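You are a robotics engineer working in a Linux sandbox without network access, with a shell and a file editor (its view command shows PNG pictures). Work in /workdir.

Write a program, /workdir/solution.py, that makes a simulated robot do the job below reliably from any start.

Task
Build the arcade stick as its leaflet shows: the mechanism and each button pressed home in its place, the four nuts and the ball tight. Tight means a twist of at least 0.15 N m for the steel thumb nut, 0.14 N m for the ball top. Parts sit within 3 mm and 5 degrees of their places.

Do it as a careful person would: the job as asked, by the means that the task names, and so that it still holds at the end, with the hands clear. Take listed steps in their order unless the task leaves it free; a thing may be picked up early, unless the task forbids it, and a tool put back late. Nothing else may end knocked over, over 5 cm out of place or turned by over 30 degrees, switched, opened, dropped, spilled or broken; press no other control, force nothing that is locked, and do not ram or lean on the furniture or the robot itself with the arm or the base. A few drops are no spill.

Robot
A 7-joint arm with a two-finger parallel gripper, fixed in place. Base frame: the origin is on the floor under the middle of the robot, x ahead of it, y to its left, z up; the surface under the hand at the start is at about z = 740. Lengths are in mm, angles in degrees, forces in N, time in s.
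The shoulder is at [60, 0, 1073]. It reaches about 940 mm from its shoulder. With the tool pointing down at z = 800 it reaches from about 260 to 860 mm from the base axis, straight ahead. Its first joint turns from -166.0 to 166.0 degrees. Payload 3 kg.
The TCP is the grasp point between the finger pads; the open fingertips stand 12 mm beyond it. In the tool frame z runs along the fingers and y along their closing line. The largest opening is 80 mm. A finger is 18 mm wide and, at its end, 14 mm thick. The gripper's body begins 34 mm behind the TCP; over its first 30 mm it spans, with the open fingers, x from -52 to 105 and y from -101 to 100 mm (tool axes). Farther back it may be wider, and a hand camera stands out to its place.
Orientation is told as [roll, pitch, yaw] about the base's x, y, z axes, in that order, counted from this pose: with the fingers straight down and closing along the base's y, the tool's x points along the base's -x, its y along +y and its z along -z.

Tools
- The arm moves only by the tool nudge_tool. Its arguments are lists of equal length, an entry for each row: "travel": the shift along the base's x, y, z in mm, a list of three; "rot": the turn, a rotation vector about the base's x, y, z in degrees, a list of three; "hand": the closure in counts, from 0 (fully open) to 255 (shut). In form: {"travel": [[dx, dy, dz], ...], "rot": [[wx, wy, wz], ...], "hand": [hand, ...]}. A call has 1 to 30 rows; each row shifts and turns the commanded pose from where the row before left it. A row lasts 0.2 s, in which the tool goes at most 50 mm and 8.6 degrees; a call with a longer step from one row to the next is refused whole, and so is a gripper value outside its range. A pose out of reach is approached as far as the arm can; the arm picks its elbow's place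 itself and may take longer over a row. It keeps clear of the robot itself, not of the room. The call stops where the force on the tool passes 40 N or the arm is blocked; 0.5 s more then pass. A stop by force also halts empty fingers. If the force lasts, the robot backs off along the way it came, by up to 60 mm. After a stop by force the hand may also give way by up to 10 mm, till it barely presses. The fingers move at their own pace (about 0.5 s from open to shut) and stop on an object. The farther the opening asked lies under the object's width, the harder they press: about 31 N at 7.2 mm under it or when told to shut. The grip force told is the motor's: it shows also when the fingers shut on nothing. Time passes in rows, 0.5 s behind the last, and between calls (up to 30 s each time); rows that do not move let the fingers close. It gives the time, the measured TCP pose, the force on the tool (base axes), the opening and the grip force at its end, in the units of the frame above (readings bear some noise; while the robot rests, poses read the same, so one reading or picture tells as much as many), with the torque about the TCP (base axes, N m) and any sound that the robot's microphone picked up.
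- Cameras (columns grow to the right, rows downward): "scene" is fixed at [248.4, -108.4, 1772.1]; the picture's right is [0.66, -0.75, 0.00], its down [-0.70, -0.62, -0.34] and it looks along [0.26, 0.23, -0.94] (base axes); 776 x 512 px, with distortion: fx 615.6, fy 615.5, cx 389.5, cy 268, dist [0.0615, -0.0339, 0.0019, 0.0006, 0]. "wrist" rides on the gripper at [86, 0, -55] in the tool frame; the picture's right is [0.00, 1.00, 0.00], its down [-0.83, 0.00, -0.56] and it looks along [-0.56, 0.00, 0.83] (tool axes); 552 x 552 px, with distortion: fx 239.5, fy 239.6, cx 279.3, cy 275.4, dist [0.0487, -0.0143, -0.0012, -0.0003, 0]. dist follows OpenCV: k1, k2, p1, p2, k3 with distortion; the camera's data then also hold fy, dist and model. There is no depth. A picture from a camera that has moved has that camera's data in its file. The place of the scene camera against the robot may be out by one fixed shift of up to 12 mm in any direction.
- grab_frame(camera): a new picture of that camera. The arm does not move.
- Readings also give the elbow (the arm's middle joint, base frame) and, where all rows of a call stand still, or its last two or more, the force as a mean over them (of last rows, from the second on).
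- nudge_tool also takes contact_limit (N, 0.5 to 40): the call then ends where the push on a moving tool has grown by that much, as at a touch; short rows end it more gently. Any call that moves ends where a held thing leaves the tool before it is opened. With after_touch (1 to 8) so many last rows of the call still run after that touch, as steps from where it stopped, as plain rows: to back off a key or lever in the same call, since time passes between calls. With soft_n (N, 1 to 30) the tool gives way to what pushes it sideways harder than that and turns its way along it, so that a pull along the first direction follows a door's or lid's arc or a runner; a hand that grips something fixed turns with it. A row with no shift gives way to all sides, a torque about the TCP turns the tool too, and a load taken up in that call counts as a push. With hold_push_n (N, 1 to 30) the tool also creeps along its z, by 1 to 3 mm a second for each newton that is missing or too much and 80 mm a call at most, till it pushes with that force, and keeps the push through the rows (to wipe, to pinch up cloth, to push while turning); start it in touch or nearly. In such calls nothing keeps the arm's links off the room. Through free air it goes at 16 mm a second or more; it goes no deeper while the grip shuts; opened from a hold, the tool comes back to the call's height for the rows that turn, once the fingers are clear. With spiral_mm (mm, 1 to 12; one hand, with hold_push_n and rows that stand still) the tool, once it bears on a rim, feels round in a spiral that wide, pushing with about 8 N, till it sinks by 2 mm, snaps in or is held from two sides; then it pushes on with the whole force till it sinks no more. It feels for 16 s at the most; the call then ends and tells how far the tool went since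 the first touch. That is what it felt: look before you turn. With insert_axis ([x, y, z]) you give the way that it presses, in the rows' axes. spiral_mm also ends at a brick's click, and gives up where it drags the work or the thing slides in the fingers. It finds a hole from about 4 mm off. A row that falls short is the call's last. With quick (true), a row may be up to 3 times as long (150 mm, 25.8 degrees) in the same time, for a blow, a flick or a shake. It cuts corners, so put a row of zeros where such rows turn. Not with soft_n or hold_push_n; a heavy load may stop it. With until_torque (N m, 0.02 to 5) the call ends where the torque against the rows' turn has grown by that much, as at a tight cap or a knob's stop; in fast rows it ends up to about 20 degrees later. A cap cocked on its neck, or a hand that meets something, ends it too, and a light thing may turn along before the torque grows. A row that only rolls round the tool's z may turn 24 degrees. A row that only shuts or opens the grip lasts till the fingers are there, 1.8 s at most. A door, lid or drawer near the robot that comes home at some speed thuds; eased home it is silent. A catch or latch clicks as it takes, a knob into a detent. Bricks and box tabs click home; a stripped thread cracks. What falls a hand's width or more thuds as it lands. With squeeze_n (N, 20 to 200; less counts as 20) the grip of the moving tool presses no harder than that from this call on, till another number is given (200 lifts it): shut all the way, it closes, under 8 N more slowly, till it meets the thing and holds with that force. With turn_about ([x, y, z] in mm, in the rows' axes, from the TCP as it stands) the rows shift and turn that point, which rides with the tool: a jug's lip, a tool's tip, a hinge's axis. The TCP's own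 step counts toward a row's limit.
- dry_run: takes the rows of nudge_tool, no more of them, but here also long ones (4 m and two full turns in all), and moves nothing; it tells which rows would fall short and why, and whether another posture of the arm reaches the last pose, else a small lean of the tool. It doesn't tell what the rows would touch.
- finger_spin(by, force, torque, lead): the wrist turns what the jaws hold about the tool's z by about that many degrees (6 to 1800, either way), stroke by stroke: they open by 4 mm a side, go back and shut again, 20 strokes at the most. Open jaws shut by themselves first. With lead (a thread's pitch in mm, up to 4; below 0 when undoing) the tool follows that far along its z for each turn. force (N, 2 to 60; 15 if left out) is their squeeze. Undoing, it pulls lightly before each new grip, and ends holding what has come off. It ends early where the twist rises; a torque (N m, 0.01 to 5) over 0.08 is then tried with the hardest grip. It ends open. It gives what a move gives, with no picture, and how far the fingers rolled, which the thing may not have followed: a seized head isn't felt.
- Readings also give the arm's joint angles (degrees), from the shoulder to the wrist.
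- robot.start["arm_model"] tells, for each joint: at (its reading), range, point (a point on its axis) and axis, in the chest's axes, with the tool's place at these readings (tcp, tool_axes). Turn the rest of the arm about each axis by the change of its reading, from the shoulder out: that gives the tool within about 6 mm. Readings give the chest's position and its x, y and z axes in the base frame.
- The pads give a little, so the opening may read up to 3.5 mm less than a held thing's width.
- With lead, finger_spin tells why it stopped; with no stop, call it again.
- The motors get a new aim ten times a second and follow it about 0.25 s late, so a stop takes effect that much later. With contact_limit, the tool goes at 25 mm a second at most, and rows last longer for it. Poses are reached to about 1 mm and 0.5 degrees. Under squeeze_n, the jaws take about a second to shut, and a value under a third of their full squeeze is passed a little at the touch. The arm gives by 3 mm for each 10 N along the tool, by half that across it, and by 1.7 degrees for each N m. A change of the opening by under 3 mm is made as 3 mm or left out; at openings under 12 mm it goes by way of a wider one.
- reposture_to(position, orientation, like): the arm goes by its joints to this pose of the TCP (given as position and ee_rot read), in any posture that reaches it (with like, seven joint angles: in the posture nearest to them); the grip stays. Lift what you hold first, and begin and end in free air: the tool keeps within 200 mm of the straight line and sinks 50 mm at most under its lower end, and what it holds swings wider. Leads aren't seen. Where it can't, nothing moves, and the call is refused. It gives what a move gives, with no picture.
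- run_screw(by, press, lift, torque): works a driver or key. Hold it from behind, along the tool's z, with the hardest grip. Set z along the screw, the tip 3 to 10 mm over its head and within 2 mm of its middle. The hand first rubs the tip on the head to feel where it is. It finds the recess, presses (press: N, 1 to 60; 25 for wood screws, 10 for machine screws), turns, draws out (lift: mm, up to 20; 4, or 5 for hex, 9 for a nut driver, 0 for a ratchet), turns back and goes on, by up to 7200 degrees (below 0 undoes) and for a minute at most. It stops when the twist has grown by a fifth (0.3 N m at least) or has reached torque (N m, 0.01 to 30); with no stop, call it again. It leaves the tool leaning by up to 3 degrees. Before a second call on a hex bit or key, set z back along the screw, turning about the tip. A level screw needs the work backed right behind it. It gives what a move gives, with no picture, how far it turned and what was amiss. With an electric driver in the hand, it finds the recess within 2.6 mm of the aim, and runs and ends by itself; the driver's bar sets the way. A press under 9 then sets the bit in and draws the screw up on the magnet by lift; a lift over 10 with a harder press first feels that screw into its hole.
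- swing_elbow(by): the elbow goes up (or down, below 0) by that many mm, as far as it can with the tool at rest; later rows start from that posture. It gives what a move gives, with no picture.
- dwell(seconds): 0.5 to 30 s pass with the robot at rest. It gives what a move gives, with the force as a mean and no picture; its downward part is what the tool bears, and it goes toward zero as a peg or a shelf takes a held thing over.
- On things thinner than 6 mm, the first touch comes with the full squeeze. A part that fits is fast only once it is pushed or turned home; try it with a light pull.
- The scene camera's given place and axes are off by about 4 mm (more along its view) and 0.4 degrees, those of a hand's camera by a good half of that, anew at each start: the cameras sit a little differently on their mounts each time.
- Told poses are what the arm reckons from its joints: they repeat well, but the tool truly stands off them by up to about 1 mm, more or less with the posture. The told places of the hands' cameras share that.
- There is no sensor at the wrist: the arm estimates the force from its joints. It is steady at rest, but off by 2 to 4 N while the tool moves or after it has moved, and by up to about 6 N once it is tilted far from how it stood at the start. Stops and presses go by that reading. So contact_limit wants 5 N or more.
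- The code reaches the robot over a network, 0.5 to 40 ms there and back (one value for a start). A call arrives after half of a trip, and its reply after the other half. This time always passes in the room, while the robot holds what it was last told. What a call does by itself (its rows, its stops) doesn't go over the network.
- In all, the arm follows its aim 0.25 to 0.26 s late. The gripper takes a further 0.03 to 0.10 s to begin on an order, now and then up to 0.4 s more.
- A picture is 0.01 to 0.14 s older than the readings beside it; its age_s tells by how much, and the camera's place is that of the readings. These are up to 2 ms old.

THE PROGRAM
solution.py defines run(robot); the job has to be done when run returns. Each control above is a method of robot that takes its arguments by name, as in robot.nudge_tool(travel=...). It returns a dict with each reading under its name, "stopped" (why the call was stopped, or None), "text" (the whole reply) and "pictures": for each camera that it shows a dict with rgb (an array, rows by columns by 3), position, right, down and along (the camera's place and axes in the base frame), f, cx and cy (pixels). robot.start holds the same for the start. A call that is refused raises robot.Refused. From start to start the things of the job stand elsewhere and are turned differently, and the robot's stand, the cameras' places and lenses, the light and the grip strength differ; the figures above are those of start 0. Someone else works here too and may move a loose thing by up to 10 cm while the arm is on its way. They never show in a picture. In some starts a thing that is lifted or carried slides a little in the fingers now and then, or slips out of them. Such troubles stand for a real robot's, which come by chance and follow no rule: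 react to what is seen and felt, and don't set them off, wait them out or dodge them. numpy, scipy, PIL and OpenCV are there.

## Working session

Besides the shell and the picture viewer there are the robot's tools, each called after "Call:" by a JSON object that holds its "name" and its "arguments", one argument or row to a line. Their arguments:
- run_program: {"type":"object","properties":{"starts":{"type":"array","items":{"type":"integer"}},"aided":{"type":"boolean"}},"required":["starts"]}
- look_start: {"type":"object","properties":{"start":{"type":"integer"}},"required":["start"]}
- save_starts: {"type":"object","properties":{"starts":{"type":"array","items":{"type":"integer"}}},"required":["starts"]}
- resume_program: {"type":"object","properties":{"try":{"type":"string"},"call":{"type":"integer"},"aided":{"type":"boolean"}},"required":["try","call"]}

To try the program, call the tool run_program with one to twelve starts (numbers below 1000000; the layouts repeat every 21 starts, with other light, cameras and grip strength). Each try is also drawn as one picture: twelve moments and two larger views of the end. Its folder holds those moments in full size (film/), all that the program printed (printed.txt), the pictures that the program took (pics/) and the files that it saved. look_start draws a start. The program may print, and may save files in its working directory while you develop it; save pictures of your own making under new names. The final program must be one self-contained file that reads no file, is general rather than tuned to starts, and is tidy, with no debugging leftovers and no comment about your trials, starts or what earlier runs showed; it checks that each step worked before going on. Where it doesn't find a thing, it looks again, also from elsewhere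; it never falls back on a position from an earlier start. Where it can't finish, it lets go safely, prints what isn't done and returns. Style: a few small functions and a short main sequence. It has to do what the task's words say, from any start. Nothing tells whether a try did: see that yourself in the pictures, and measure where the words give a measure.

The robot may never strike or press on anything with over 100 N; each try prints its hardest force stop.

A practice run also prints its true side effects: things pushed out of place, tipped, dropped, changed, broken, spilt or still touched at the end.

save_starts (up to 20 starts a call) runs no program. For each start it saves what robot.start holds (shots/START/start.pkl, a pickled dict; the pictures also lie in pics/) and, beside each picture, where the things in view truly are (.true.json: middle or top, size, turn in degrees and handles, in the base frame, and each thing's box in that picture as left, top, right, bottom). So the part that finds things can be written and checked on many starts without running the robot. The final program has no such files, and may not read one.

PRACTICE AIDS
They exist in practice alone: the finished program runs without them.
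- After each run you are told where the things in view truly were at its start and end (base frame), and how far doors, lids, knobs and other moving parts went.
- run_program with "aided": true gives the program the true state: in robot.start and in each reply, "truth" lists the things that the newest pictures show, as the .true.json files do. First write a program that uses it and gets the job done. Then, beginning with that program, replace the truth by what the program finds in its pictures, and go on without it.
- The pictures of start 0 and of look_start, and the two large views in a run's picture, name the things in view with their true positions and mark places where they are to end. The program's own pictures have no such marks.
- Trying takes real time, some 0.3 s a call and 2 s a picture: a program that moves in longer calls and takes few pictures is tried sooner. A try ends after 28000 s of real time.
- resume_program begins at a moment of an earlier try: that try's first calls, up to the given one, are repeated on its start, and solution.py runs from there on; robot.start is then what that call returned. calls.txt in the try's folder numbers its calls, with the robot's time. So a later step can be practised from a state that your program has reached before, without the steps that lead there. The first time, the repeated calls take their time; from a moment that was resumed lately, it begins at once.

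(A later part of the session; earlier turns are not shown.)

```bash
cd /workdir; cat dev/src/10_arm.py dev/src/20_room.py dev/src/30_shapes.py dev/src/35_parts.py
```

```text
import re
from collections import Counter, namedtuple
from contextlib import suppress
from dataclasses import dataclass
from itertools import islice

import cv2
import numpy as np
from scipy.spatial.transform import Rotation

UP = np.array([0.0, 0.0, 1.0])


class Failed(Exception):
    """A step could not be done."""


def turn(vector):
    return Rotation.from_rotvec(vector, degrees=True).as_matrix()


def heading(angle):
    return np.array([np.cos(np.radians(angle)), np.sin(np.radians(angle)), 0.0])


def bearing(vector):
    return np.degrees(np.arctan2(vector[1], vector[0]))


def wrap(angle):
    return (angle + 180.0) % 360.0 - 180.0


def pose_at(point, yaw, pitch=0.0, roll=0.0):
    """A tool pose [x, y, z, roll, pitch, yaw]. The camera trails the heading yaw; pitch > 0 raises it."""
    return np.array([*point, roll, pitch, yaw], float)


def tool_axes(pose):
    return Rotation.from_euler("yxz", pose[[4, 3, 5]], degrees=True).as_matrix() * [-1.0, 1.0, -1.0]


def raised(pose, height):
    return pose + [0, 0, height, 0, 0, 0]


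class Place:
    """A frame: its origin and its axes, as columns. A part's origin is the middle of its foot."""

    def __init__(self, point, axes=np.eye(3)):
        self.point, self.axes = np.array(point, float), axes

    def __matmul__(self, other):
        return Place(self.at(other.point), self.axes @ other.axes)

    def at(self, points):
        return self.point + np.asarray(points) @ self.axes.T

    def inverse(self):
        return Place(-self.point @ self.axes, self.axes.T)

    def moved(self, change, pivot):
        spin = turn(change[3:6])
        return Place(pivot + change[:3] + spin @ (self.point - pivot), spin @ self.axes)

    def tilted_to(self, tilt, pivot):
        """The frame turned about a level line through the pivot till it has this tilt."""
        hinge = heading(bearing(self.axes[:, 2]) + 90)
        return self.moved(np.r_[0, 0, 0, (tilt - self.tilt) * hinge], pivot)

    @property
    def tilt(self):
        return np.degrees(np.arccos(np.clip(self.axes[2, 2], -1, 1)))

    @property
    def yaw(self):
        return bearing(self.axes[:, 0])


def tool_place(pose):
    return Place(pose[:3], tool_axes(pose))


def tool_pose(place):
    pitch, roll, yaw = Rotation.from_matrix(place.axes * [-1.0, 1.0, -1.0]).as_euler("yxz", degrees=True)
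    return pose_at(place.point, yaw, pitch, roll)


class Kinematics:
    """Tells whether the arm reaches a pose (base frame) with room left in its joints."""

    def __init__(self, start):
        model, chest = start["arm_model"], np.array(start["chest position"])
        self.zero = np.array(model["at"])
        self.low, self.high = np.array(model["range"]).T
        self.low[3] = 33.0      # with the elbow any straighter, the arm is as good as stretched
        self.points, self.axes = np.array(model["point"]) + chest, np.array(model["axis"])
        self.tcp, self.tool = np.array(model["tcp"]) + chest, np.array(model["tool_axes"]).T

    def forward(self, joints):
        spin, shift, points, axes = np.eye(3), np.zeros(3), [], []
        steps = turn(self.axes * (joints - self.zero)[:, None])
        for point, axis, step in zip(self.points, self.axes, steps):
            points.append(spin @ point + shift)
            axes.append(spin @ axis)
            spin, shift = spin @ step, shift + spin @ (point - step @ point)
        return spin @ self.tcp + shift, spin @ self.tool, np.array(points), np.array(axes)

    def solve(self, pose):
        """Joint angles, their least distance from a limit, and the wrist's place."""
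        side = bearing(pose[:2] - self.points[0, :2])
        joints = np.array([side, 25.0, 0.0, 115.0, 0.0, 40.0, side - pose[5]])
        for share in (0, 0, 0, 0.2, 0.4, 0.6, 0.8, 1, 1, 1, 1, 1, 1):
            tcp, tool, points, axes = self.forward(joints)
            wanted = tool_axes(pose * [1, 1, 1, share, share, 1])
            error = np.r_[pose[:3] - tcp, 300 * Rotation.from_matrix(wanted @ tool.T).as_rotvec()]
            jacobian = np.vstack([np.cross(axes, tcp - points).T, 300 * axes.T])
            step = np.degrees(jacobian.T @ np.linalg.solve(jacobian @ jacobian.T + 200 * np.eye(6), error))
            joints = joints + step * min(1.0, 30 / (np.abs(step).max() + 1e-9))
        room = min((joints - self.low).min(), (self.high - joints).min())
        return joints, (room if np.linalg.norm(error) < 2 else -90.0), points[5]


class Arm:
    """The robot's controls, with all poses in a frame that lies on the table."""

    def __init__(self, robot):
        self.robot, self.kinematics = robot, Kinematics(robot.start)
        self.origin, self.angle = np.array([0.0, 0.0, 740.0]), 0.0
        self.hand, self.heard = 0, []
        self.note(robot.start)

    def note(self, reply):
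        self.reply = reply
        self.heard += re.findall(r"snap|pop|crack|thud", "".join(re.findall(r"heard:.*", reply.get("text", ""))))
        self.pitch, self.roll, yaw = Rotation.from_euler("xyz", reply["ee_rot"], degrees=True).as_euler("yxz", True)
        rough = bearing(reply["position"]) - reply["joint angles"][6]
        self.base_yaw = rough + wrap(yaw - rough)
        return reply

    @property
    def frame(self):
        return turn(self.angle * UP)

    @property
    def table(self):
        return Place(self.origin, self.frame)

    @property
    def pose(self):
        point = (np.array(self.reply["position"]) - self.origin) @ self.frame
        return np.r_[point, self.roll, self.pitch, self.base_yaw - self.angle]

    @property
    def width(self):
        return self.reply["width"]

    def in_base(self, pose):
        return np.r_[self.origin + self.frame @ pose[:3], pose[3:5], pose[5] + self.angle]

    def easy_yaw(self, point):
        """The yaw that leaves the last joint in the middle of its range."""
        return bearing(self.origin + self.frame @ point[:3]) - self.angle + 45.0

    def unwound(self, pose):
        middle = self.easy_yaw(pose)
        return np.r_[pose[:5], middle + wrap(pose[5] - middle)]

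    def reach(self, pose):
        _, room, wrist = self.kinematics.solve(self.in_base(pose))
        return room, (wrist - self.origin) @ self.frame

    def rows(self, travel, rot, **options):
        """Runs rows; True where none of them was stopped."""
        travel, rot = np.array(travel) @ self.frame.T, np.array(rot) @ self.frame.T
        for i in range(0, len(travel), 30):
            part = slice(i, i + 30)
            self.note(self.robot.nudge_tool(travel=travel[part].tolist(), rot=rot[part].tolist(),
                                            hand=[self.hand] * len(travel[part]), **options))
            if self.reply["stopped"]:
                return False
        return True

    def move(self, *poses, step=45.0, **options):
        """Straight lines through the poses, easing into and out of each."""
        path = [self.pose]
        for goal in poses:
            start, change = path[-1], goal - path[-1]
            length = max(np.linalg.norm(change[:3]) / step, np.linalg.norm(change[3:]) / 8.0)
            if np.abs(change).max() < 1 and goal is not poses[-1]:
                continue
            count = int(np.ceil(length)) + (2 if length > 1.5 and step > 10 else 0)
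            weights = np.ones(max(count, 1))
            if count > np.ceil(length):
                weights[[0, -1]] = 0.35
            path += [start + change * share for share in np.cumsum(weights) / weights.sum()]
        axes = [tool_axes(pose) for pose in path]
        rot = [Rotation.from_matrix(b @ a.T).as_rotvec(degrees=True) for a, b in zip(axes, axes[1:])]
        return self.rows(np.diff(np.array(path)[:, :3], axis=0), rot, **options)

    def shift(self, vector, step=20.0, **options):
        count = max(1, int(np.ceil(np.linalg.norm(vector) / step)))
        return self.rows([np.array(vector) / count] * count, np.zeros((count, 3)), **options)

    def settle(self, pose, within=0.35):
        """Takes up the last fraction of a millimetre."""
        for _ in range(5):
            error = pose - self.pose
            if np.linalg.norm(error[:2]) < within and abs(error[2]) < 2 * within and np.abs(error[3:]).max() < 0.3:
                return
            self.move(self.pose + (0.8 if np.abs(error).max() < 1.5 else 1.0) * error)

    def drift(self):
        """How far the joints are from the usual posture, and how far the hand would stray on the way back to it."""
        pose, joints = self.in_base(self.pose), np.array(self.reply["joint angles"])
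        usual = self.kinematics.solve(pose)[0]
        tcp, tool, _, _ = self.kinematics.forward((usual + joints) / 2)
        stray = np.linalg.norm(tcp - pose[:3]) + 110 * Rotation.from_matrix(tool @ tool_axes(pose).T).magnitude()
        return np.abs(usual - joints).max(), stray

    def swivel(self, pose):
        """Turns the upright tool on the spot, and goes back to the usual posture as it does."""
        pose = self.in_base(pose)
        joints, room, _ = self.kinematics.solve(pose)
        if room > 0:
            with suppress(self.robot.Refused):
                self.note(self.robot.reposture_to(position=pose[:3].tolist(), orientation=[0.0, 0.0, wrap(pose[5])],
                                                  like=joints.tolist()))

    def open(self, width, **options):
        self.hand = int(round(255 * (1 - min(width, 80.0) / 80.0)))
        self.shift([0, 0, 0], **options)

    def shut(self, squeeze=200):
        self.open(0.0, squeeze_n=squeeze)
        return self.width


# Heights above the table and places in the kit's frame: origin under the middle of the case,
# x along the case to the right, y towards the leaflet.
MAT, FLOOR, RIM, TOP = 10.7, 19.5, 63.0, 67.0
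FRONT = -230.0      # the table's edge
STUDS = [(-116, -71), (116, -71), (116, 71), (-116, 71)]
STICK = (-70, -4)
BUTTON_HOLES = [("green", 6, -30), ("red", 44, -22), ("yellow", 82, -26), ("red", 6, 10), ("yellow", 44, 18),
                ("blue", 82, 14), ("white", 0, 58), ("white", 38, 58)]


def box_points(low, high, gap=9.0):
    grids = [np.linspace(a, b, max(2, int(np.ceil((b - a) / gap)) + 1)) for a, b in zip(low, high)]
    points = np.stack(np.meshgrid(*grids), -1).reshape(-1, 3)
    return points[((points == low) | (points == high)).any(1)]


HAND = np.vstack([
    box_points((-20, -102, -60), (20, 102, -34), 13), box_points((-22, -102, -100), (22, 102, -70), 22),
    box_points((-52, -46, -90), (-31, 46, -55), 16), box_points((-48, -48, -200), (48, 48, -105), 24),
    box_points((-13, -13, -26), (13, 13, 0), 13) @ turn([0, 34, 0]) + [87, 0, -56]])


def finger_points(width):
    one = np.vstack([box_points((-9, 0, -8), (9, 14, 12), 7), box_points((-10, 8, -22), (10, 22, -8), 10),
                     box_points((-10, 10, -34), (10, 27, -22), 10)]) + [0, width / 2, 0]
    return np.vstack([one, one * [1, -1, 1]])


def block(x, y, half_x, half_y, top, angle=0.0, radius=0.0):
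    """An obstacle that stands on the table: a rectangle grown by a radius."""
    return np.array([x, y, half_x, half_y, top, angle, radius], float)


def post(x, y, radius, top):
    return block(x, y, 0, 0, top, radius=radius)


GROUND = [block(0, 0, 3000, 3000, 0), block(-2.5, -35, 433, 165, MAT), block(291, 20, 116, 55, 21),
          block(0, 0, 130, 85, FLOOR)]
STRAYS = block(0, 0, 3000, 3000, 55)     # as high as a loose part that someone may have moved anywhere
FIXTURES = [*[block(0, y, 130, 5, RIM) for y in (-80.5, 80.5)], *[block(x, 0, 5, 85, RIM) for x in (-125.5, 125.5)],
            *[block(x, y, 13, 13, RIM) for x, y in STUDS], *[post(x, y, 3, 74) for x, y in STUDS],
            post(-70, -40, 3, 30), post(-70, 32, 3, 30), post(14, 0, 6, 33), post(82, 0, 6, 33),
            post(200, -115, 4, 26), post(270, -115, 9, 23), post(270, -115, 5, 32), post(345, -115, 3, 19),
            block(-203, 32, 12, 80, 35), block(-393, 32, 12, 80, 35), block(-335, -140, 30, 20, 23)]


def beside(points, blocks):
    """For each block and point: how far the point is outside the block's ground plan."""
    x, y, half_x, half_y, _, angle, radius = np.array(blocks).T[:, :, None]
    dx, dy, c, s = points[:, 0] - x, points[:, 1] - y, np.cos(np.radians(angle)), np.sin(np.radians(angle))
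    u, v = np.abs(c * dx + s * dy) - half_x, np.abs(c * dy - s * dx) - half_y
    return np.hypot(np.maximum(u, 0), np.maximum(v, 0)) + np.minimum(np.maximum(u, v), 0) - radius


def gaps(points, blocks):
    """Each point's distance from the nearest obstacle, the leaflet included."""
    aside, above = beside(points, blocks), points[:, 2] - np.array(blocks)[:, 4:5]
    distance = np.hypot(np.maximum(aside, 0), np.maximum(above, 0)) + np.minimum(np.maximum(aside, above), 0)
    leaflet = np.maximum.reduce([np.abs(points[:, 0]) - 255, points[:, 2] - 310,
                                 0.91 * (154 - points[:, 1]) + 0.41 * points[:, 2]])
    return np.minimum(distance.min(0), leaflet)


# Ranges of hue, saturation and brightness, measured against the picture's white.
COLOURS = {
    "red": (-16, 16, 0.62, 2, 0.10, 9), "yellow": (40, 66, 0.58, 2, 0.30, 9), "green": (100, 170, 0.42, 2, 0.10, 9),
    "blue": (215, 250, 0.66, 2, 0.12, 9), "white": (-400, 400, -1, 0.24, 0.55, 9), "black": (-400, 400, -1, 0.52, -1, 0.44),
    "steel": (-400, 400, -1, 0.30, 0.33, 9), "dark": (-400, 400, -1, 0.40, -1, 0.62), "mat": (188, 216, 0.28, 0.72, 0.25, 9),
    "pink": (-35, 2, 0.22, 0.62, 0.40, 9), "wood": (24, 50, 0.28, 0.85, 0.25, 9)}
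SHADES = list(COLOURS)


def unit(vectors):
    return vectors / (np.linalg.norm(vectors, axis=-1, keepdims=True) + 1e-12)


def table(*columns):
    return np.hstack([np.broadcast_to(column, (len(columns[0]), np.shape(column)[-1])) for column in columns])


def stations(start, end, gap):
    count = max(1, int(round(np.linalg.norm(np.subtract(end, start)) / gap)))
    return start + (np.arange(count)[:, None] + 0.5) / count * np.subtract(end, start)


class Shape:
    """A part's looks in its own frame. Rows of faces: point, normal, area, colour. Rows of edges: point,
    direction, the normals on both sides, and 1 where the edge shows even within the outline."""

    def __init__(self, faces=(), edges=(), solids=()):
        self.faces = np.vstack([np.zeros((0, 8)), *faces])
        self.edges = np.vstack([np.zeros((0, 13)), *edges])
        self.solids = list(solids)

    def __add__(self, other):
        return Shape([self.faces, other.faces], [self.edges, other.edges], self.solids + other.solids)

    def in_sight(self, points, eye):
        way = points[:, None] + np.arange(0, 60, 1.9)[:, None] * unit(eye - points)[:, None]
        return ~np.any([solid(way).any(1) for solid in self.solids] + [np.zeros(len(points))], axis=0)

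    def faces_from(self, eye, count):
        facing = (unit(eye - self.faces[:, :3]) * self.faces[:, 3:6]).sum(1)
        share = np.cumsum(np.maximum(facing - 0.15, 0) * self.faces[:, 6])
        faces = self.faces[np.searchsorted(share, stations([0], share[-1:], share[-1] / count + 1e-9)[:, 0])]
        return faces[self.in_sight(faces[:, :3] + 0.5 * faces[:, 3:6], eye)]

    def edges_from(self, eye, count):
        sight = eye - self.edges[:, :3]
        one, other = (sight * self.edges[:, 6:9]).sum(1) > 0, (sight * self.edges[:, 9:12]).sum(1) > 0
        edges = self.edges[(one != other) | (one & (self.edges[:, 12] > 0))]
        edges = edges[np.linspace(0, len(edges) - 1, min(count, len(edges))).astype(int)]
        return edges[self.in_sight(edges[:, :3] + 0.7 * unit(edges[:, 6:9] + edges[:, 9:12]), eye)]


def lathe(*profile):
    """A round solid. The profile runs from the foot outwards and up: (radius, height, colour from there on)."""
    corners, faces, edges = np.array([corner[:2] for corner in profile], float), [], []
    steps = unit(np.diff(corners, axis=0))
    normals = steps[:, ::-1] * [1, -1]

    def swept(pair, count, offset=0.0):
        angles = np.radians((np.arange(count) + offset) * 360 / count)
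        return np.c_[pair[0] * np.cos(angles), pair[0] * np.sin(angles), np.full(count, pair[1])]

    for i, (radius, _, colour) in enumerate(profile[:-1]):
        before, count = profile[i - 1][2] if i else None, int(radius * 3) + 12
        if radius and (colour or before):
            edges.append(table(swept(corners[i], count), np.cross(UP, swept((1, 0), count)),
                               swept(normals[i - 1], count), swept(normals[i], count), [colour != before]))
        for spot in stations(corners[i], corners[i + 1], 2.0) if colour else []:
            faces.append(table(swept(spot, 47), swept(normals[i], 47), [spot[0] * 0.27, SHADES.index(colour)]))
            edges.append(table(swept(spot, 47), swept(steps[i], 47), swept(normals[i], 47, -0.5),
                               swept(normals[i], 47, 0.5), [0]))
    section = cv2.fillPoly(np.zeros((512, 128), np.uint8), [np.int32(corners * 4 + [0, 4])], 1)
    return Shape(faces, edges, [lambda p: section[np.clip(p[..., 2] * 4 + 4, 0, 511).astype(int),
                                                  np.minimum(np.hypot(p[..., 0], p[..., 1]) * 4, 127).astype(int)]])


def slab(half_x, half_y, bottom, top, colour=None, x=0.0, y=0.0, gap=2.5):
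    """A box whose outline shows, and its faces where they have a colour."""
    middle, half = np.array([x, y, (top + bottom) / 2]), np.array([half_x, half_y, (top - bottom) / 2])
    faces, edges = [], []
    for a, b, c in (np.roll(np.eye(3), i, 0) for i in range(3)):
        for u, v in ((b, c), (-b, c), (b, -c), (-b, -c)):
            corner = middle + half * (u + v)
            edges.append(table(stations(corner - 0.92 * half * a, corner + 0.92 * half * a, gap), a, u, v, [0]))
        grid = (stations(-half * b, half * b, gap)[:, None] + stations(-half * c, half * c, gap)).reshape(-1, 3)
        for side in (a, -a) if colour else ():
            faces.append(table(middle + grid + half * side, side, [gap ** 2, SHADES.index(colour)]))
    return Shape(faces, edges, [lambda p: (np.abs(p - middle) < half).all(-1)])


def drawn(corners, height, colour=None, gap=2.5, closed=True):
    """A line that shows on a level face, with the colour that it encloses."""
    corners = np.c_[corners, np.full(len(corners), height)]
    sides = list(zip(corners, np.roll(corners, -1, 0)))[:None if closed else -1]
    middle = corners.mean(0)
    faces = [table(middle + 0.5 * (corners - middle), UP, [30.0, SHADES.index(colour)])] if colour else []
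    return Shape(faces, [table(stations(a, b, gap), unit(b - a), UP, UP, [1]) for a, b in sides])


def ring(x, y, radius, height):
    corners = [heading(angle)[:2] for angle in np.linspace(0, 360, int(radius * 2) + 10, endpoint=False)]
    return drawn([x, y] + 1.01 * radius * np.array(corners), height, gap=9.0)


def patch(x, y, half_x, half_y, height, colour, gap):
    """A level face of one colour."""
    grid = stations([-half_x, 0, 0], [half_x, 0, 0], gap)[:, None] + stations([0, -half_y, 0], [0, half_y, 0], gap)
    return Shape([table(grid.reshape(-1, 3) + [x, y, height], UP, [10.0, SHADES.index(colour)])])


def button_shape(colour, radius):
    return lathe((0, 8, None), (radius - 1.5, 8, colour), (radius, 10.5, colour), (radius, 27, colour),
                 (radius + 1.7, 27, colour), (radius + 1.7, 30, colour), (radius + 0.7, 31, colour),
                 (radius - 2.3, 31, colour), (radius - 2.3, 33, colour), (radius - 3.3, 34, colour), (0, 34, None))


def ball_shape():
    arc = [(17.5 * np.sin(a), 15.5 - 17.5 * np.cos(a), "red") for a in np.radians(np.linspace(27.7, 180, 18))]
    return lathe((0, 0, "red"), *arc)


def panel_shape():
    shape = slab(136, 93, 0, 4, "dark", gap=7.0) + ring(-70, -4, 11, 4)
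    for x, y in STUDS:
        shape += ring(x, y, 3.75, 4)
    for colour, x, y in BUTTON_HOLES:
        shape += ring(x, y, 12.3 if colour == "white" else 15.3, 4)
    for angle in range(0, 360, 45):
        arrow = np.array([(29.2, -5.4, 0), (41.1, 0, 0), (29.2, 5.4, 0)]) @ turn(angle * UP).T
        shape += drawn(arrow[:, :2] + [-70, -4], 4, "white", gap=4.0)
    return shape


def case_shape():
    shape = patch(0, 0, 60, 30, FLOOR, "dark", 15)
    for side in (1, -1):
        shape += patch(0, side * 80.5, 125, 1, RIM, "wood", 5) + patch(side * 125.5, 0, 1, 80, RIM, "wood", 5)
        for x, y in ((126, 85.2), (98, 75.7)):
            shape += drawn([(-x, side * y), (x, side * y)], RIM, gap=5.0, closed=False)
        for x, y in ((130.2, 81), (120.7, 53)):
            shape += drawn([(side * x, -y), (side * x, y)], RIM, gap=5.0, closed=False)
    return shape


KIT = (patch(0, -150, 420, 40, MAT, "mat", 25) + patch(290, 105, 130, 20, MAT, "mat", 25)
       + patch(291, 20, 110, 50, 21, "pink", 15) + patch(-298, 32, 125, 85, 39, "dark", 30)
       + patch(0, -80, 125, 1, RIM, "wood", 12) + patch(0, 80, 125, 1, RIM, "wood", 12))
CASE = case_shape()


def attitudes(tilt, step, spin=0.0, sweep=360):
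    """The axes of a part at this tilt, all the way round."""
    return [turn(angle * UP) @ turn([0, tilt, 0]) @ turn(spin * UP) for angle in range(0, sweep, step)]


@dataclass(eq=False)
class Part:
    name: str
    colour: str
    shape: Shape
    grip: tuple             # where the TCP takes it from above
    width: float            # what the fingers hold there
    lying: float = 90.0     # its tilt when it lies on its side
    waist: float = None     # the height on its axis at which it is taken when it doesn't stand
    perch: float = None     # the height of the stand on which it comes
    yaws: tuple = None      # the tool's yaws that suit it; any, for a round part
    rests: list = None      # the attitudes in which it can lie
    reversible: bool = False
    spare: float = 12.0     # how much wider the fingers open
    squeeze: float = 200.0

    def __post_init__(self):
        self.body = np.vstack([self.shape.edges[::len(self.shape.edges) // 150 + 1, :3], [0, 0, 0]])
        self.height, self.radius = self.body[:, 2].max(), np.hypot(*self.body[:, :2].T).max()
        faces = self.shape.faces[self.shape.faces[:, 7] == SHADES.index(self.colour)]
        self.middle = np.average(faces[:, :3], axis=0, weights=faces[:, 6]) * UP
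        if self.rests is None:
            self.rests = [np.eye(3)] + (attitudes(90, 15, sweep=180) if self.reversible else
                                        [turn([180, 0, 0])] + attitudes(self.lying, 20))

    def resting(self, axes, point, height):
        foot = point - axes @ self.middle
        return Place([*foot[:2], height - (self.body @ axes[2]).min()], axes)

    def blocks(self, place):
        """The obstacles that it makes: its upper part, and all of it up to there."""
        points = place.at(self.body)
        top, result = points[:, 2].max(), []
        split = top - 0.5 * np.ptp(points[:, 2])
        for layer, height in ((points[points[:, 2] >= split], top), (points, split)):
            (x, y), sides, angle = cv2.minAreaRect(np.float32(layer[:, :2]))
            radius = min(sides) / 2 * (0.1 if self.yaws else max(0.3, abs(place.axes[2, 2])))
            result.append(block(x, y, sides[0] / 2 - radius, sides[1] / 2 - radius, height, angle, radius))
        return result


MECHANISM = Part(
    "joystick mechanism", "black",
    slab(45, 25.7, 0, 2.4) + slab(24.5, 24.3, 2.4, 30, "black") + ring(36, 0, 2.8, 2.4) + ring(-36, 0, 2.8, 2.4)
    + lathe((0, 30, None), (14.5, 30, "steel"), (14.5, 35, "steel"), (4.5, 35, "steel"), (4.5, 77, None),
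            (3, 77, "steel"), (3, 84, None), (0, 84, None)),
    (0, 0, 62), 9, lying=95, waist=57, yaws=(0, 90, 180, 270), spare=20,
    rests=attitudes(0, 10, sweep=180) + attitudes(95, 10, spin=90) + attitudes(116, 15))
BOARD = Part(
    "encoder board", "green",
    slab(42, 23, 0, 1.6, "green") + slab(7.3, 8, 1.6, 13, "steel") + ring(34, 0, 2.6, 1.6) + ring(-34, 0, 2.6, 1.6)
    + slab(31, 2.3, 1.6, 7.5, "steel", y=19) + slab(31, 2.3, 1.6, 7.5, "steel", y=-19),
    (0, 0, 16.5), 16, perch=23, yaws=(90, 270), rests=attitudes(0, 6, sweep=180))
PANEL = Part("control panel", "dark", panel_shape(), (6, -67.7, 6), 50.6, perch=35, yaws=(180,), spare=11, rests=attitudes(0, 3))
NUT = Part("thumb nut", "steel", lathe((3, 0, None), (10, 0, None), (10, 11, "steel"), (3, 11, None), (3, 0, None)),
           (0, 0, 15), 20, waist=5.5, reversible=True, squeeze=20)
BUTTONS = {colour: Part(colour + " button", colour, button_shape(colour, radius), (0, 0, 34), 2 * radius + 3.4,
                        lying=84, waist=25, perch=13)
           for colour, radius in (("red", 14.8), ("yellow", 14.8), ("green", 14.8), ("blue", 14.8), ("white", 11.8))}
SLEEVE = Part("shaft sleeve", "black", lathe((0, 0, "black"), (6.5, 0, "black"), (6.5, 40, "black"), (0, 40, None)),
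              (0, 0, 38), 13, waist=30, reversible=True)
WASHER = Part("dust washer", "white", lathe((7, 0, "white"), (19, 0, None), (19, 2, "white"), (7, 2, None), (7, 0, None)),
              (0, 0, 9), 38, perch=23, rests=[np.eye(3)], reversible=True)
BALL = Part("ball top", "red", ball_shape(), (0, 0, 18.5), 35, waist=15.5, rests=[np.eye(3)])
```

```bash
cd /workdir; cat dev/src/40_sight.py dev/src/50_bench.py dev/src/60_finding.py
```

```text
class View:
    """A picture with its camera. The mount corrects the told place of the camera, in the camera's own axes."""

    def __init__(self, picture, frame, mount=np.zeros(6), hand=None):
        axes = Rotation.from_matrix(np.array([picture[key] for key in ("right", "down", "along")]).T).as_matrix()
        self.camera = frame.inverse() @ Place(picture["position"], axes) @ Place(mount[:3], turn(mount[3:]))
        self.focus, self.middle = np.array([picture["f"], picture["fy"]]), np.array([picture["cx"], picture["cy"]])
        self.distortion, self.size = picture["dist"], np.array(picture["rgb"].shape[1::-1])
        self.image = cv2.GaussianBlur(picture["rgb"].astype(np.float32), (0, 0), 0.6)
        self.free = np.pad(np.ones(self.size[::-1] - 8, np.uint8), 4)
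        white = self.image[self.image.sum(2) >= np.median(self.image.sum(2))]
        if hand:
            white = self.cover(*hand)
        self.image *= 200 / np.median(white, axis=0)
        self.shades = self.classify()

    def cover(self, tool, width):
        """Rules out what the gripper hides; gives the pixels of its white body."""
        body = self.project(tool.at([13, 0, -35]))[1].astype(int)
        self.free[body - 5:] = 0
        for side in (1, -1):
            for low, high in (((-10, -1, -9), (10, 16, 13)), ((-11, 6, -22), (11, 25, -6)), ((-11, 8, -35), (11, 33, -20))):
                corners = (box_points(low, high, 99) + [0, width / 2, 0]) * [1, side, 1]
                cv2.fillConvexPoly(self.free, cv2.convexHull(np.int32(self.project(tool.at(corners)))), 0)
        return self.image[body + 15:].reshape(-1, 3)

    def classify(self):
        hue, saturation, brightness = cv2.split(cv2.cvtColor(self.image / 200, cv2.COLOR_RGB2HSV))
        measures = ((hue + 60) % 360 - 60, 8.0), (saturation * np.minimum(1, brightness / 0.2), 0.14), (brightness, 0.14)
        return np.stack([np.prod([np.clip(np.minimum(value - low, high - value) / soft + 0.5, 0, 1)
                                  for (value, soft), low, high in zip(measures, limits[::2], limits[1::2])], axis=0)
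                         for limits in COLOURS.values()], axis=-1)

    def project(self, points, mount=None):
        camera = self.camera if mount is None else self.camera @ Place(mount[:3], turn(mount[3:]))
        local = (points - camera.point) @ camera.axes
        x, y = np.moveaxis(local[..., :2] / np.maximum(local[..., 2:], 1e-3), -1, 0)
        k1, k2, p1, p2, k3 = self.distortion
        square = np.minimum(x * x + y * y, 3)
        gain = 1 + square * (k1 + square * (k2 + square * k3)) + 2 * (p1 * y + p2 * x)
        return np.clip(np.stack([x * gain + p2 * square, y * gain + p1 * square], -1) * self.focus + self.middle, -9e3, 9e3)

    def cells(self, pixels):
        return tuple(np.moveaxis(np.clip(pixels + 0.5, 0, self.size - 1).astype(int)[..., ::-1], -1, 0))

    def eye(self, place):
        return place.inverse().at(self.camera.point)

    def across(self, points, directions):
        """Pixels of edge points, the edges' normals in the picture, and pixels per millimetre there."""
        pixels = self.project(points)
        normals = unit(self.project(points + 0.1 * directions) - pixels)[..., ::-1] * [1, -1]
        return pixels, normals, self.focus[0] / np.abs((points - self.camera.point) @ self.camera.axes[:, 2]).clip(20)

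    def find_edges(self, points, directions, reach):
        """The edges next to those expected: their pixels, normals and clearness; NaN where none can be seen."""
        pixels, normals, scale = self.across(points, directions)
        reach = max(2.0, reach * np.median(scale))
        offsets = np.arange(-reach - 1.5, reach + 1.6, 0.25)
        probes = np.float32(pixels[:, None] + offsets[:, None] * normals[:, None])
        profile = cv2.remap(self.image, probes, None, cv2.INTER_LINEAR)
        slope, offsets = np.linalg.norm(profile[:, 4:] - profile[:, :-4], axis=-1), offsets[4:-4]
        left, here, right = slope[:, :-4], slope[:, 2:-2], slope[:, 4:]
        peaks = here * ((here >= slope[:, 1:-3]) & (here >= slope[:, 3:-1]))
        best = np.arange(len(points)), np.argmax(peaks * np.exp(-0.5 * (offsets / reach) ** 2), 1)
        offset = offsets[best[1]] + np.clip((left - right) / (4 * (left + right - 2 * here) - 1e-6), -0.5, 0.5)[best]
        clearness = np.where(self.free[self.cells(pixels)], np.clip((peaks[best] - 3) / 14, 0, 1), np.nan)
        return pixels + offset[:, None] * normals, normals, clearness


def colour_match(shape, view, place, shifts, count=90):
    """For each shift of the place: the summed match of the faces' colours, and the number of them in view."""
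    faces = shape.faces_from(view.eye(place), count)
    cells = view.cells(view.project(place.at(faces[:, :3]) + shifts[:, None]))
    return np.array([(view.shades[(*cells, faces[:, 7].astype(int))] * view.free[cells]).sum(1), view.free[cells].sum(1)])


def edge_match(shape, view, place, shifts, slack, count=90):
    edges = shape.edges_from(view.eye(place), count)
    points = place.at(edges[:, :3])
    _, normals, scale = view.across(points, edges[:, 3:6] @ place.axes.T)
    pixels, aside = view.project(points + shifts[:, None]), normals * np.maximum(1.2, slack * scale)[:, None]
    step = view.image[view.cells(pixels + aside)] - view.image[view.cells(pixels - aside)]
    contrast, free = np.abs(step).sum(-1), view.free[view.cells(pixels)]
    return np.array([(free * contrast / (contrast + 45)).sum(1), free.sum(1)])


def stands_out(shape, views, place):
    """How far the shape's outline parts it from what lies around it, from 0 to 1."""
    total = sum(edge_match(Shape([], [shape.edges * np.r_[np.ones(12), 0]], shape.solids), view, place, np.zeros((1, 3)), 2.5)
                for view in views)[:, 0]
    return 1.3 * total[0] / (total[1] + 5)


def rough_match(shape, views, place, shifts, slack):
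    colours = sum(colour_match(shape, view, place, shifts) for view in views)
    edges = sum(edge_match(shape, view, place, shifts, slack) for view in views)
    return (colours[0] / (colours[1] + 15) + edges[0] / (edges[1] + 15)) / 2


def search(shape, views, places, span, step, keep=1):
    """Slides each of the places over a level grid; gives those that match best, each at its best spot."""
    line = np.arange(-span, span + 0.1, step)
    shifts = np.array([(x, y, 0.0) for x in line for y in line if np.hypot(x, y) <= 1.1 * span])
    matches = np.array([rough_match(shape, views, place, shifts, 0.6 * step) for place in places])
    return [Place(places[i].point + shifts[matches[i].argmax()], places[i].axes) for i in np.argsort(-matches.max(1))[:keep]]


def fit(shape, views, place, slack, reaches=(3.0, 2.0, 1.2, 1.0), count=260):
    """Moves a place till the shape's edges lie on those in the pictures. The slack tells how far it is likely to be
    out: shifts, turns, and six more numbers to correct the mount too. Gives place, match (0 to 1) and mount."""
    slack, change = np.r_[slack, np.zeros(12 - len(slack))], np.zeros(12)
    pivot, basis = place.at(shape.edges[:, :3].mean(0)), np.diag(slack)[slack > 0]
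    for reach in reaches:
        now, seen = place.moved(change, pivot), []
        for view in views:
            edges = shape.edges_from(view.eye(now), count)
            if len(edges):
                seen.append((view, edges[:, :3], *view.find_edges(now.at(edges[:, :3]), edges[:, 3:6] @ now.axes.T, reach)))
        clearness = np.concatenate([row[4] for row in seen] + [[]])
        if np.isfinite(clearness).sum() < 12:
            return place, 0.0, change[6:]

        def misfit(trial):
            return np.concatenate([((view.project(place.moved(trial, pivot).at(points), trial[6:]) - found) * normals).sum(1)
                                   for view, points, found, normals, _ in seen])

        start = error = misfit(change)
        slopes = np.array([(misfit(change + 1e-3 * row) - start) * 1e3 for row in basis]).T
        for softness in np.array([2.0, 1.0, 0.6, 0.5, 0.5]) * max(reach, 1.0):
            weights = np.nan_to_num(clearness) / (1 + (error / softness) ** 2) * 100 / np.isfinite(clearness).sum()
            step = -np.linalg.solve(slopes.T * weights @ slopes + np.eye(len(basis)),
                                    slopes.T @ (weights * start) + change[slack > 0] / slack[slack > 0])
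            error = start + slopes @ step
        change = change + step @ basis
    place = place.moved(change, pivot)
    colours = sum(colour_match(shape, view, place, np.zeros((1, 3)), 300) for view in views)[:, 0]
    return place, (colours[0] / (colours[1] + 8) + np.nanmean(clearness / (1 + (error / 1.2) ** 4))) / 2, change[6:]


Thing = namedtuple("Thing", "part place")


class Bench:
    """The arm at the kit, with what it knows of the parts: loose, in the hand, built in, and still wanted."""

    def __init__(self, robot):
        self.robot, self.arm, self.mount = robot, Arm(robot), np.zeros(6)
        self.loose, self.held, self.built, self.wanted = [], None, [], [step.part for step in STEPS]
        self.as_seen = None     # where the camera saw the held part in the hand

    def look(self, frame=Place([0, 0, 0])):
        picture, tool = self.robot.grab_frame(camera="wrist")["pictures"]["wrist"], tool_place(self.arm.pose)
        return View(picture, self.arm.table @ frame, self.mount, (frame.inverse() @ tool, self.arm.width))

    def structure(self):
        return FIXTURES + [b for thing in self.built for b in thing.part.blocks(thing.place)]

    def floors(self):
        return GROUND + [thing.part.blocks(thing.place)[0] for thing in self.built if thing.part is PANEL]

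    def ground(self, points, margin=0.0):
        floors = np.array(self.floors())
        return np.where(beside(np.atleast_2d(points), floors) < margin, floors[:, 4:5], 0).max(0)

    def obstacles(self, without=None):
        return self.structure() + [b for thing in self.loose if thing is not without for b in thing.part.blocks(thing.place)]

    def clearance(self, pose, width, blocks, load=None):
        """The room that the hand, its fingers and its load have at this pose."""
        points = np.vstack([HAND, finger_points(width), *([load.place.at(load.part.body)] if load else [])])
        return gaps(tool_place(pose).at(points), blocks).min()

    def reaches(self, pose):
        room, wrist = self.arm.reach(self.arm.unwound(pose))
        return room > 3 and gaps(wrist[None], GROUND + self.obstacles())[0] > 75

    def free_above(self, pose, room):
        """The lowest pose over this one that leaves the hand and its load so much room."""
        blocks = GROUND + self.obstacles()
        poses = (raised(pose, rise) for rise in range(0, 300, 5))
        return next((p for p in poses if self.clearance(p, self.arm.width, blocks, self.held) > room), raised(pose, 300))

    def crossing(self, *poses):
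        """The poses, raised to the least height at which the hand gets along them."""
        blocks = GROUND + self.obstacles() + [STRAYS] * int(np.linalg.norm((poses[-1] - poses[0])[:2]) > 40)
        way = np.vstack([np.linspace(a, b, int(max(np.linalg.norm((b - a)[:2]) / 15, np.abs(b - a)[3:].max() / 8)) + 2)
                         for a, b in zip(poses, poses[1:])])
        height = way[:, 2].max()
        for pose in way:
            while self.clearance(raised(pose, height - pose[2]), self.arm.width, blocks, self.held) < 10 and height < 500:
                height += 8
        return [raised(pose, height - pose[2]) for pose in poses]

    def travel(self, goal):
        """Up, across and down to the goal, no higher than the things in the way demand."""
        arm, start, goal = self.arm, self.arm.pose, self.arm.unwound(goal)
        upright = np.abs(goal[3:5]).max() < 5
        swivel = upright and abs(start[4]) < 5 and abs(goal[5] - start[5]) > 50
        carried = np.r_[goal[:5], start[5] + arm.easy_yaw(goal) - arm.easy_yaw(start)] if swivel else goal
        above_start, across, above_goal = self.crossing(start, carried, goal)
        self.go(above_start, across)
        angle, stray = arm.drift()
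        if swivel or (upright and angle > 12):
            if stray > 3:
                self.go(self.free_above(arm.pose, 10 + 1.5 * stray))
            arm.swivel(raised(above_goal, arm.pose[2] - above_goal[2]))
        self.go(above_goal, goal)
        if np.linalg.norm((arm.pose - goal)[:3]) > 3 or np.abs(arm.pose - goal)[3:].max() > 2:
            arm.settle(goal)
        if np.linalg.norm((arm.pose - goal)[:3]) > 3 or np.abs(arm.pose - goal)[3:].max() > 2:
            raise Failed("a pose was out of reach")

    def go(self, *poses):
        if np.abs(np.array(poses) - self.arm.pose).max() > 1 and not self.arm.move(*poses):
            raise Failed(f"a move was stopped: {self.arm.reply['stopped']}")

    def viewpoint(self, point, yaw, height):
        """A free pose above the point, drawn towards the robot where the arm is too short; None if there is none."""
        blocks, inward = GROUND + self.obstacles(), unit((self.arm.table.inverse().point - point) * [1, 1, 0])
        for pull in (0, 25, 50, 75, 100, 130):
            for rise in (0, 15, 30, 45, 60, 80):
                pose = pose_at(point + pull * inward + (height + rise) * UP, yaw)
                if self.clearance(pose, 80, blocks) > 12:
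                    break
            if self.reaches(pose) and self.clearance(pose, 80, blocks) > 12:
                return pose
        return None

    def look_from(self, poses):
        views = []
        for pose in poses:
            if pose is not None:
                self.travel(pose)
                views.append(self.look())
        return views

    def look_round(self, point, height, without=None, turns=(0, 180), skew=0.0):
        """Pictures of a point from several sides, with as little as possible in the way."""
        blocks, options = self.obstacles(without), []
        middle = self.arm.easy_yaw(point) - 45 + skew
        for offset in (-90, -60, -120, -30, -150, 0):
            poses = [self.viewpoint(point, middle + offset + angle, height) for angle in turns]
            lines = [stations(point, tool_place(pose).at([86, 0, -55]), 8.0) for pose in poses if pose is not None]
            options.append((sum(100 + min(12, gaps(line[2:], blocks).min()) for line in lines), poses))
            if options[-1][0] >= 112 * len(turns):
                break
        poses = [self.arm.unwound(pose) for pose in max(options, key=lambda option: option[0])[1] if pose is not None]
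        poses.sort(key=lambda pose: pose[5] * np.sign(middle - self.arm.pose[5] + 1e-6))
        return self.look_from(poses)

    def lay_frame(self, place):
        self.arm.origin, self.arm.angle = self.arm.table.at(place.point * [1, 1, 0]), self.arm.angle + place.yaw


def glimpse_kit(bench):
    """Lays the frame roughly on the kit, as the scene camera shows it; moves the arm aside if that fails."""
    arm = bench.arm
    for swing in (0, -40, 80, -120):
        pose = arm.pose
        arm.move(*[np.r_[turn(angle * UP) @ pose[:3], pose[3:] + [0, 0, angle]] for angle in np.linspace(0, swing, 4)[1:]])
        views = [View(bench.robot.grab_frame(camera="scene")["pictures"]["scene"], arm.table), bench.look()]
        place, = search(KIT, views[:1], [Place([250, 0, 0], axes) for axes in attitudes(0, 8)], 800, 32)
        place, = search(KIT, views, [Place(place.point, turn((place.yaw + a) * UP)) for a in range(-8, 9)], 48, 6)
        if rough_match(KIT, views, place, np.zeros((1, 3)), 1)[0] > 0.25:
            return bench.lay_frame(place)
    raise Failed("the kit is not to be seen")


def measure_kit(bench):
    """Lays the frame exactly on the case, and learns from the case's rim how the hand's camera sits."""
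    for yaw in (90, 30, 150):
        views = bench.look_from([bench.viewpoint(np.zeros(3), yaw, 250)])
        place, = search(CASE, views, [Place([0, 0, 0], turn(angle * UP)) for angle in range(-8, 9)], 72, 4)
        place, match, _ = fit(CASE, views, place, (9, 9, 0, 0, 0, 3))
        if match > 0.5:
            bench.lay_frame(place)
            break
    else:
        raise Failed("the case is not to be seen")
    yaws = bench.arm.easy_yaw(np.zeros(3)) // 90 * 90 + np.array([-90, 0, 90, 180])
    views = bench.look_from([bench.viewpoint(np.zeros(3), yaw, 125 if yaw % 180 else 195) for yaw in yaws])
    seen = np.array([fit(CASE, [view], search(CASE, [view], [Place([0, 0, 0])], 18, 1.5)[0], (3, 3, 3, 0, 0, 1))[0].point
                     for view in views])
    middle = seen.mean(0) * [1, 1, 0]
    offset = np.mean([(middle - point) @ view.camera.axes for point, view in zip(seen, views)], axis=0)
    for view in views:
        view.camera = view.camera @ Place(offset)
    place, match, mount = fit(CASE, views, Place(middle), (5, 5, 0, 0, 0, 2, 3, 3, 3, 0.5, 0.5, 0.5),
                              (3.0, 2.0, 1.2, 1.0, 1.0))
    if match < 0.6:
        raise Failed("the case could not be measured")
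    bench.mount = mount + np.r_[offset, 0, 0, 0]
    bench.lay_frame(place)


def showing(bench, views, point, count=3):
    """The nearest of the views that show the point."""
    blocks = bench.structure()
    views = [view for view in views if view.free[view.cells(view.project(point))]
             and gaps(stations(point, view.camera.point, 6.0)[2:], blocks).min() > 0]
    return sorted(views, key=lambda view: np.linalg.norm(view.camera.point - point))[:count]


def colour_map(bench, views, part, covers):
    """The table from above, at the part's height: its points, how far they show the part's colour, and which of
    them are seen at all. The covers, and what they hide, are left out."""
    x, y = np.meshgrid(np.arange(-540, 640, 3.0), np.arange(FRONT, 330, 3.0))
    points = np.c_[x.ravel(), y.ravel(), x.ravel()]
    points[:, 2] = np.maximum(bench.ground(points), part.perch or 0) + min(0.55 * part.height, 30)
    total, weights = 0.0, 1e-12
    for view in views:
        cells, rays = view.cells(view.project(points)), view.camera.point - points
        weight = view.free[cells] / np.square(rays).sum(1) ** 1.5
        weight *= points[:, 1] - rays[:, 1] * points[:, 2] / rays[:, 2] > FRONT
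        for cover in covers:
            for height in (MAT, cover[4]):
                weight *= beside(points + rays * (height - points[:, 2:]) / rays[:, 2:], [cover])[0] > 2
        total, weights = total + weight * view.shades[(*cells, SHADES.index(part.colour))], weights + weight
    known = (weights > 1e-9) & ((np.abs(points[:, 0]) > 250) | (points[:, 1] < 180))
    return points.reshape(*x.shape, 3), np.float32(known * total / weights).reshape(x.shape), np.float32(known).reshape(x.shape)


def blobs(bench, views, part, covers):
    """The points at which there is a patch of the part's colour and size, the clearest first."""
    points, shade, known = colour_map(bench, views, part, covers)
    size = np.clip(0.5 * part.radius, 6, 60 if part is PANEL else 14) / 3
    inner, outer = (cv2.GaussianBlur(shade, (0, 0), blur) / (cv2.GaussianBlur(known, (0, 0), blur) + 0.2)
                    for blur in (size, 2.2 * size))
    response = inner - outer
    peaks = (response == cv2.dilate(response, np.ones((9, 9)))) & (response > 0.03)
    return (point for point in points[peaks][np.argsort(-response[peaks])] if showing(bench, views, point))


def turned_ball(views, place):
    """The ball's place, turned by its dark hole or the flat in its outline. It is upright if neither shows."""
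    ways = np.array([turn(137.508 * k * UP) @ [np.sqrt(1 - z * z), 0, z] for k, z in enumerate(np.linspace(-1, 1, 2000))])
    votes = np.zeros(len(ways))
    for view in views:
        centre = fit(BALL.shape, [view], place, (2, 2, 2), (2.0, 1.0))[0].at([0, 0, 15.5])
        towards, near = unit(view.camera.point - centre), 17.5 / np.linalg.norm(view.camera.point - centre)
        outward = turn(np.arange(0, 360, 5)[:, None] * towards) @ unit(np.cross(towards, [1, 0, 0]))
        tangents, outward = np.cross(towards, outward), np.sqrt(1 - near ** 2) * outward + near * towards
        found, normals, clearness = view.find_edges(centre + 17.5 * outward, tangents, 2.5)
        whole, inside = view.project(centre + 17.5 * outward), view.project(centre + 16.5 * outward)
        dent = np.nan_to_num(clearness) * ((found - whole) * normals).sum(1) / ((inside - whole) * normals).sum(1)
        closeness = np.maximum(ways @ outward.T, 0.1)
        nearest = closeness.max(1, keepdims=True)
        cut = np.maximum(0, 17.5 - 17.5 * np.cos(np.maximum(0, 0.483 - np.arccos(nearest))) * nearest / closeness)
        votes += (cut * (2 * np.clip(dent - np.median(dent), -0.3, 2.5) - cut)).sum(1)
        facing, red = ways @ towards > 0.35, view.image[view.cells(view.project(centre + 15.5 * ways))][:, 0]
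        votes += facing * 15 * np.clip(3 - 6 * red / np.median(red[facing]), -0.5, 1.5)
    log('   ball votes', round(votes.max(), 1))
    axis = -ways[votes > 0.9 * votes.max()].mean(0) if votes.max() > 5 else UP
    return Place(place.at([0, 0, 15.5]) - 15.5 * unit(axis), Rotation.align_vectors(unit(axis), UP)[0].as_matrix())


def supports(bench, part, point):
    """The heights on which a part may rest there."""
    return {bench.ground(point, margin)[0] for margin in (-8, 8)} | ({part.perch} - {None})


def locate(bench, part, views, point, span):
    """How a part lies with its middle near the point, and how well that matches the pictures."""
    heights, step, fits = supports(bench, part, point), max(2.0, span / 7), []
    for place in search(part.shape, views, [part.resting(axes, point, h) for axes in part.rests for h in heights], span, step, 4):
        if step > 3:
            turned = [place.moved(np.r_[0, 0, 0, 0, 0, angle], place.at(part.middle)) for angle in (-6, -3, 0, 3, 6)]
            place, = search(part.shape, views, turned, 1.5 * step, step / 4)
        place, match, _ = fit(part.shape, views, place, (4, 4, 1.5, 2, 2, 4))
        fits.append((Thing(part, place), (2 * match + stands_out(part.shape, views, place)) / 3))
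    return max(fits, key=lambda result: result[1])


def overlap(one, other):
    """Whether two things would take up the same room."""
    return any(beside(a.place.at([a.part.middle]), b.part.blocks(b.place)).min() < 3 for a, b in ((one, other), (other, one)))


def sort_out(bench, views, parts, covers):
    """Finds the parts in the views; where several would fit in one place, the best match has it."""
    missing, found = Counter(parts), []
    for part in missing:
        alike = sum(number for other, number in missing.items() if other.colour == part.colour)
        alike += sum(thing.part.colour == part.colour for thing in bench.built)
        for point in islice(blobs(bench, views, part, covers), alike + 3):
            found.append(locate(bench, part, showing(bench, views, point), point, 8 + 0.45 * part.radius))
    things, taken = [], [thing for thing in bench.built if not thing.part.yaws]
    for thing, match in sorted(found, key=lambda result: -result[1]):
        FOUND.append((thing, match))
        if match > 0.64 and missing[thing.part] and not any(overlap(thing, other) for other in things + taken):
            missing[thing.part] -= 1
            things.append(thing)
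    return things


def stock_in(bench, views):
    covers = [] if any(thing.part is PANEL for thing in bench.built) else [block(0, 0, 130, 85, RIM)]
    things = sort_out(bench, views, [part for part in bench.wanted if part is PANEL], covers)
    covers += [PANEL.blocks(thing.place)[0] for thing in things]
    return things + sort_out(bench, views, [part for part in bench.wanted if part is not PANEL], covers)


def take_stock(bench):
    """Looks the table over for all parts that are still wanted."""
    views = [view for x, y in ((-290, -50), (0, -30), (330, 0)) for view in bench.look_round(np.array([x, y, 80.0]), 150)]
    bench.loose = stock_in(bench, views)
    log('stock', len(bench.loose), 'missing', [p.name for p in Counter(bench.wanted) - Counter(t.part for t in bench.loose)])


def rested(bench, thing, views):
    """The thing at the tilt and height at which it must be if it lies freely, where it shows about those."""
    part, place = thing
    tilt = min({Place([0, 0, 0], axes).tilt for axes in part.rests}, key=lambda rest: abs(rest - place.tilt))
    if part is BALL:
        place = turned_ball(views, place)
    elif abs(tilt - place.tilt) < (2 if part.yaws else 6):
        place = fit(part.shape, views, place.tilted_to(tilt, place.at(part.middle)), (2, 2, 2, 0, 0, 3), (1.2, 1.0))[0]
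    gap = min((place.at(part.body)[:, 2].min() - h for h in supports(bench, part, place.at(part.middle))), key=abs)
    if abs(gap) < 2.5:
        place = Place(-gap * UP) @ place
    if part.reversible and place.tilt > 120:
        place = place @ Place(part.height * UP, turn([180, 0, 0]))
    return Thing(part, place)


def examine(bench, part):
    """The nearest loose part of this kind, measured from close by."""
    for _ in range(4):
        things = [thing for thing in bench.loose if thing.part is part]
        if things:
            thing = min(things, key=lambda t: np.linalg.norm(t.place.point - bench.arm.pose[:3]))
            point = thing.place.at(part.middle)
            views = bench.look_round(point, 58 + 0.55 * part.radius, thing, (0, 90, 180, 270) if part is BALL else (0, 180))
            seen, match = locate(bench, part, views, point, 12)
            log('  examine', part.name, round(match, 2), len(views), show(seen.place), seen.place.at(part.middle) - point)
            if match > 0.62:
                seen = rested(bench, seen, views)
                bench.loose = [seen if other is thing else other for other in bench.loose]
                return seen
        take_stock(bench)
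    raise Failed(f"no {part.name} was found")
```

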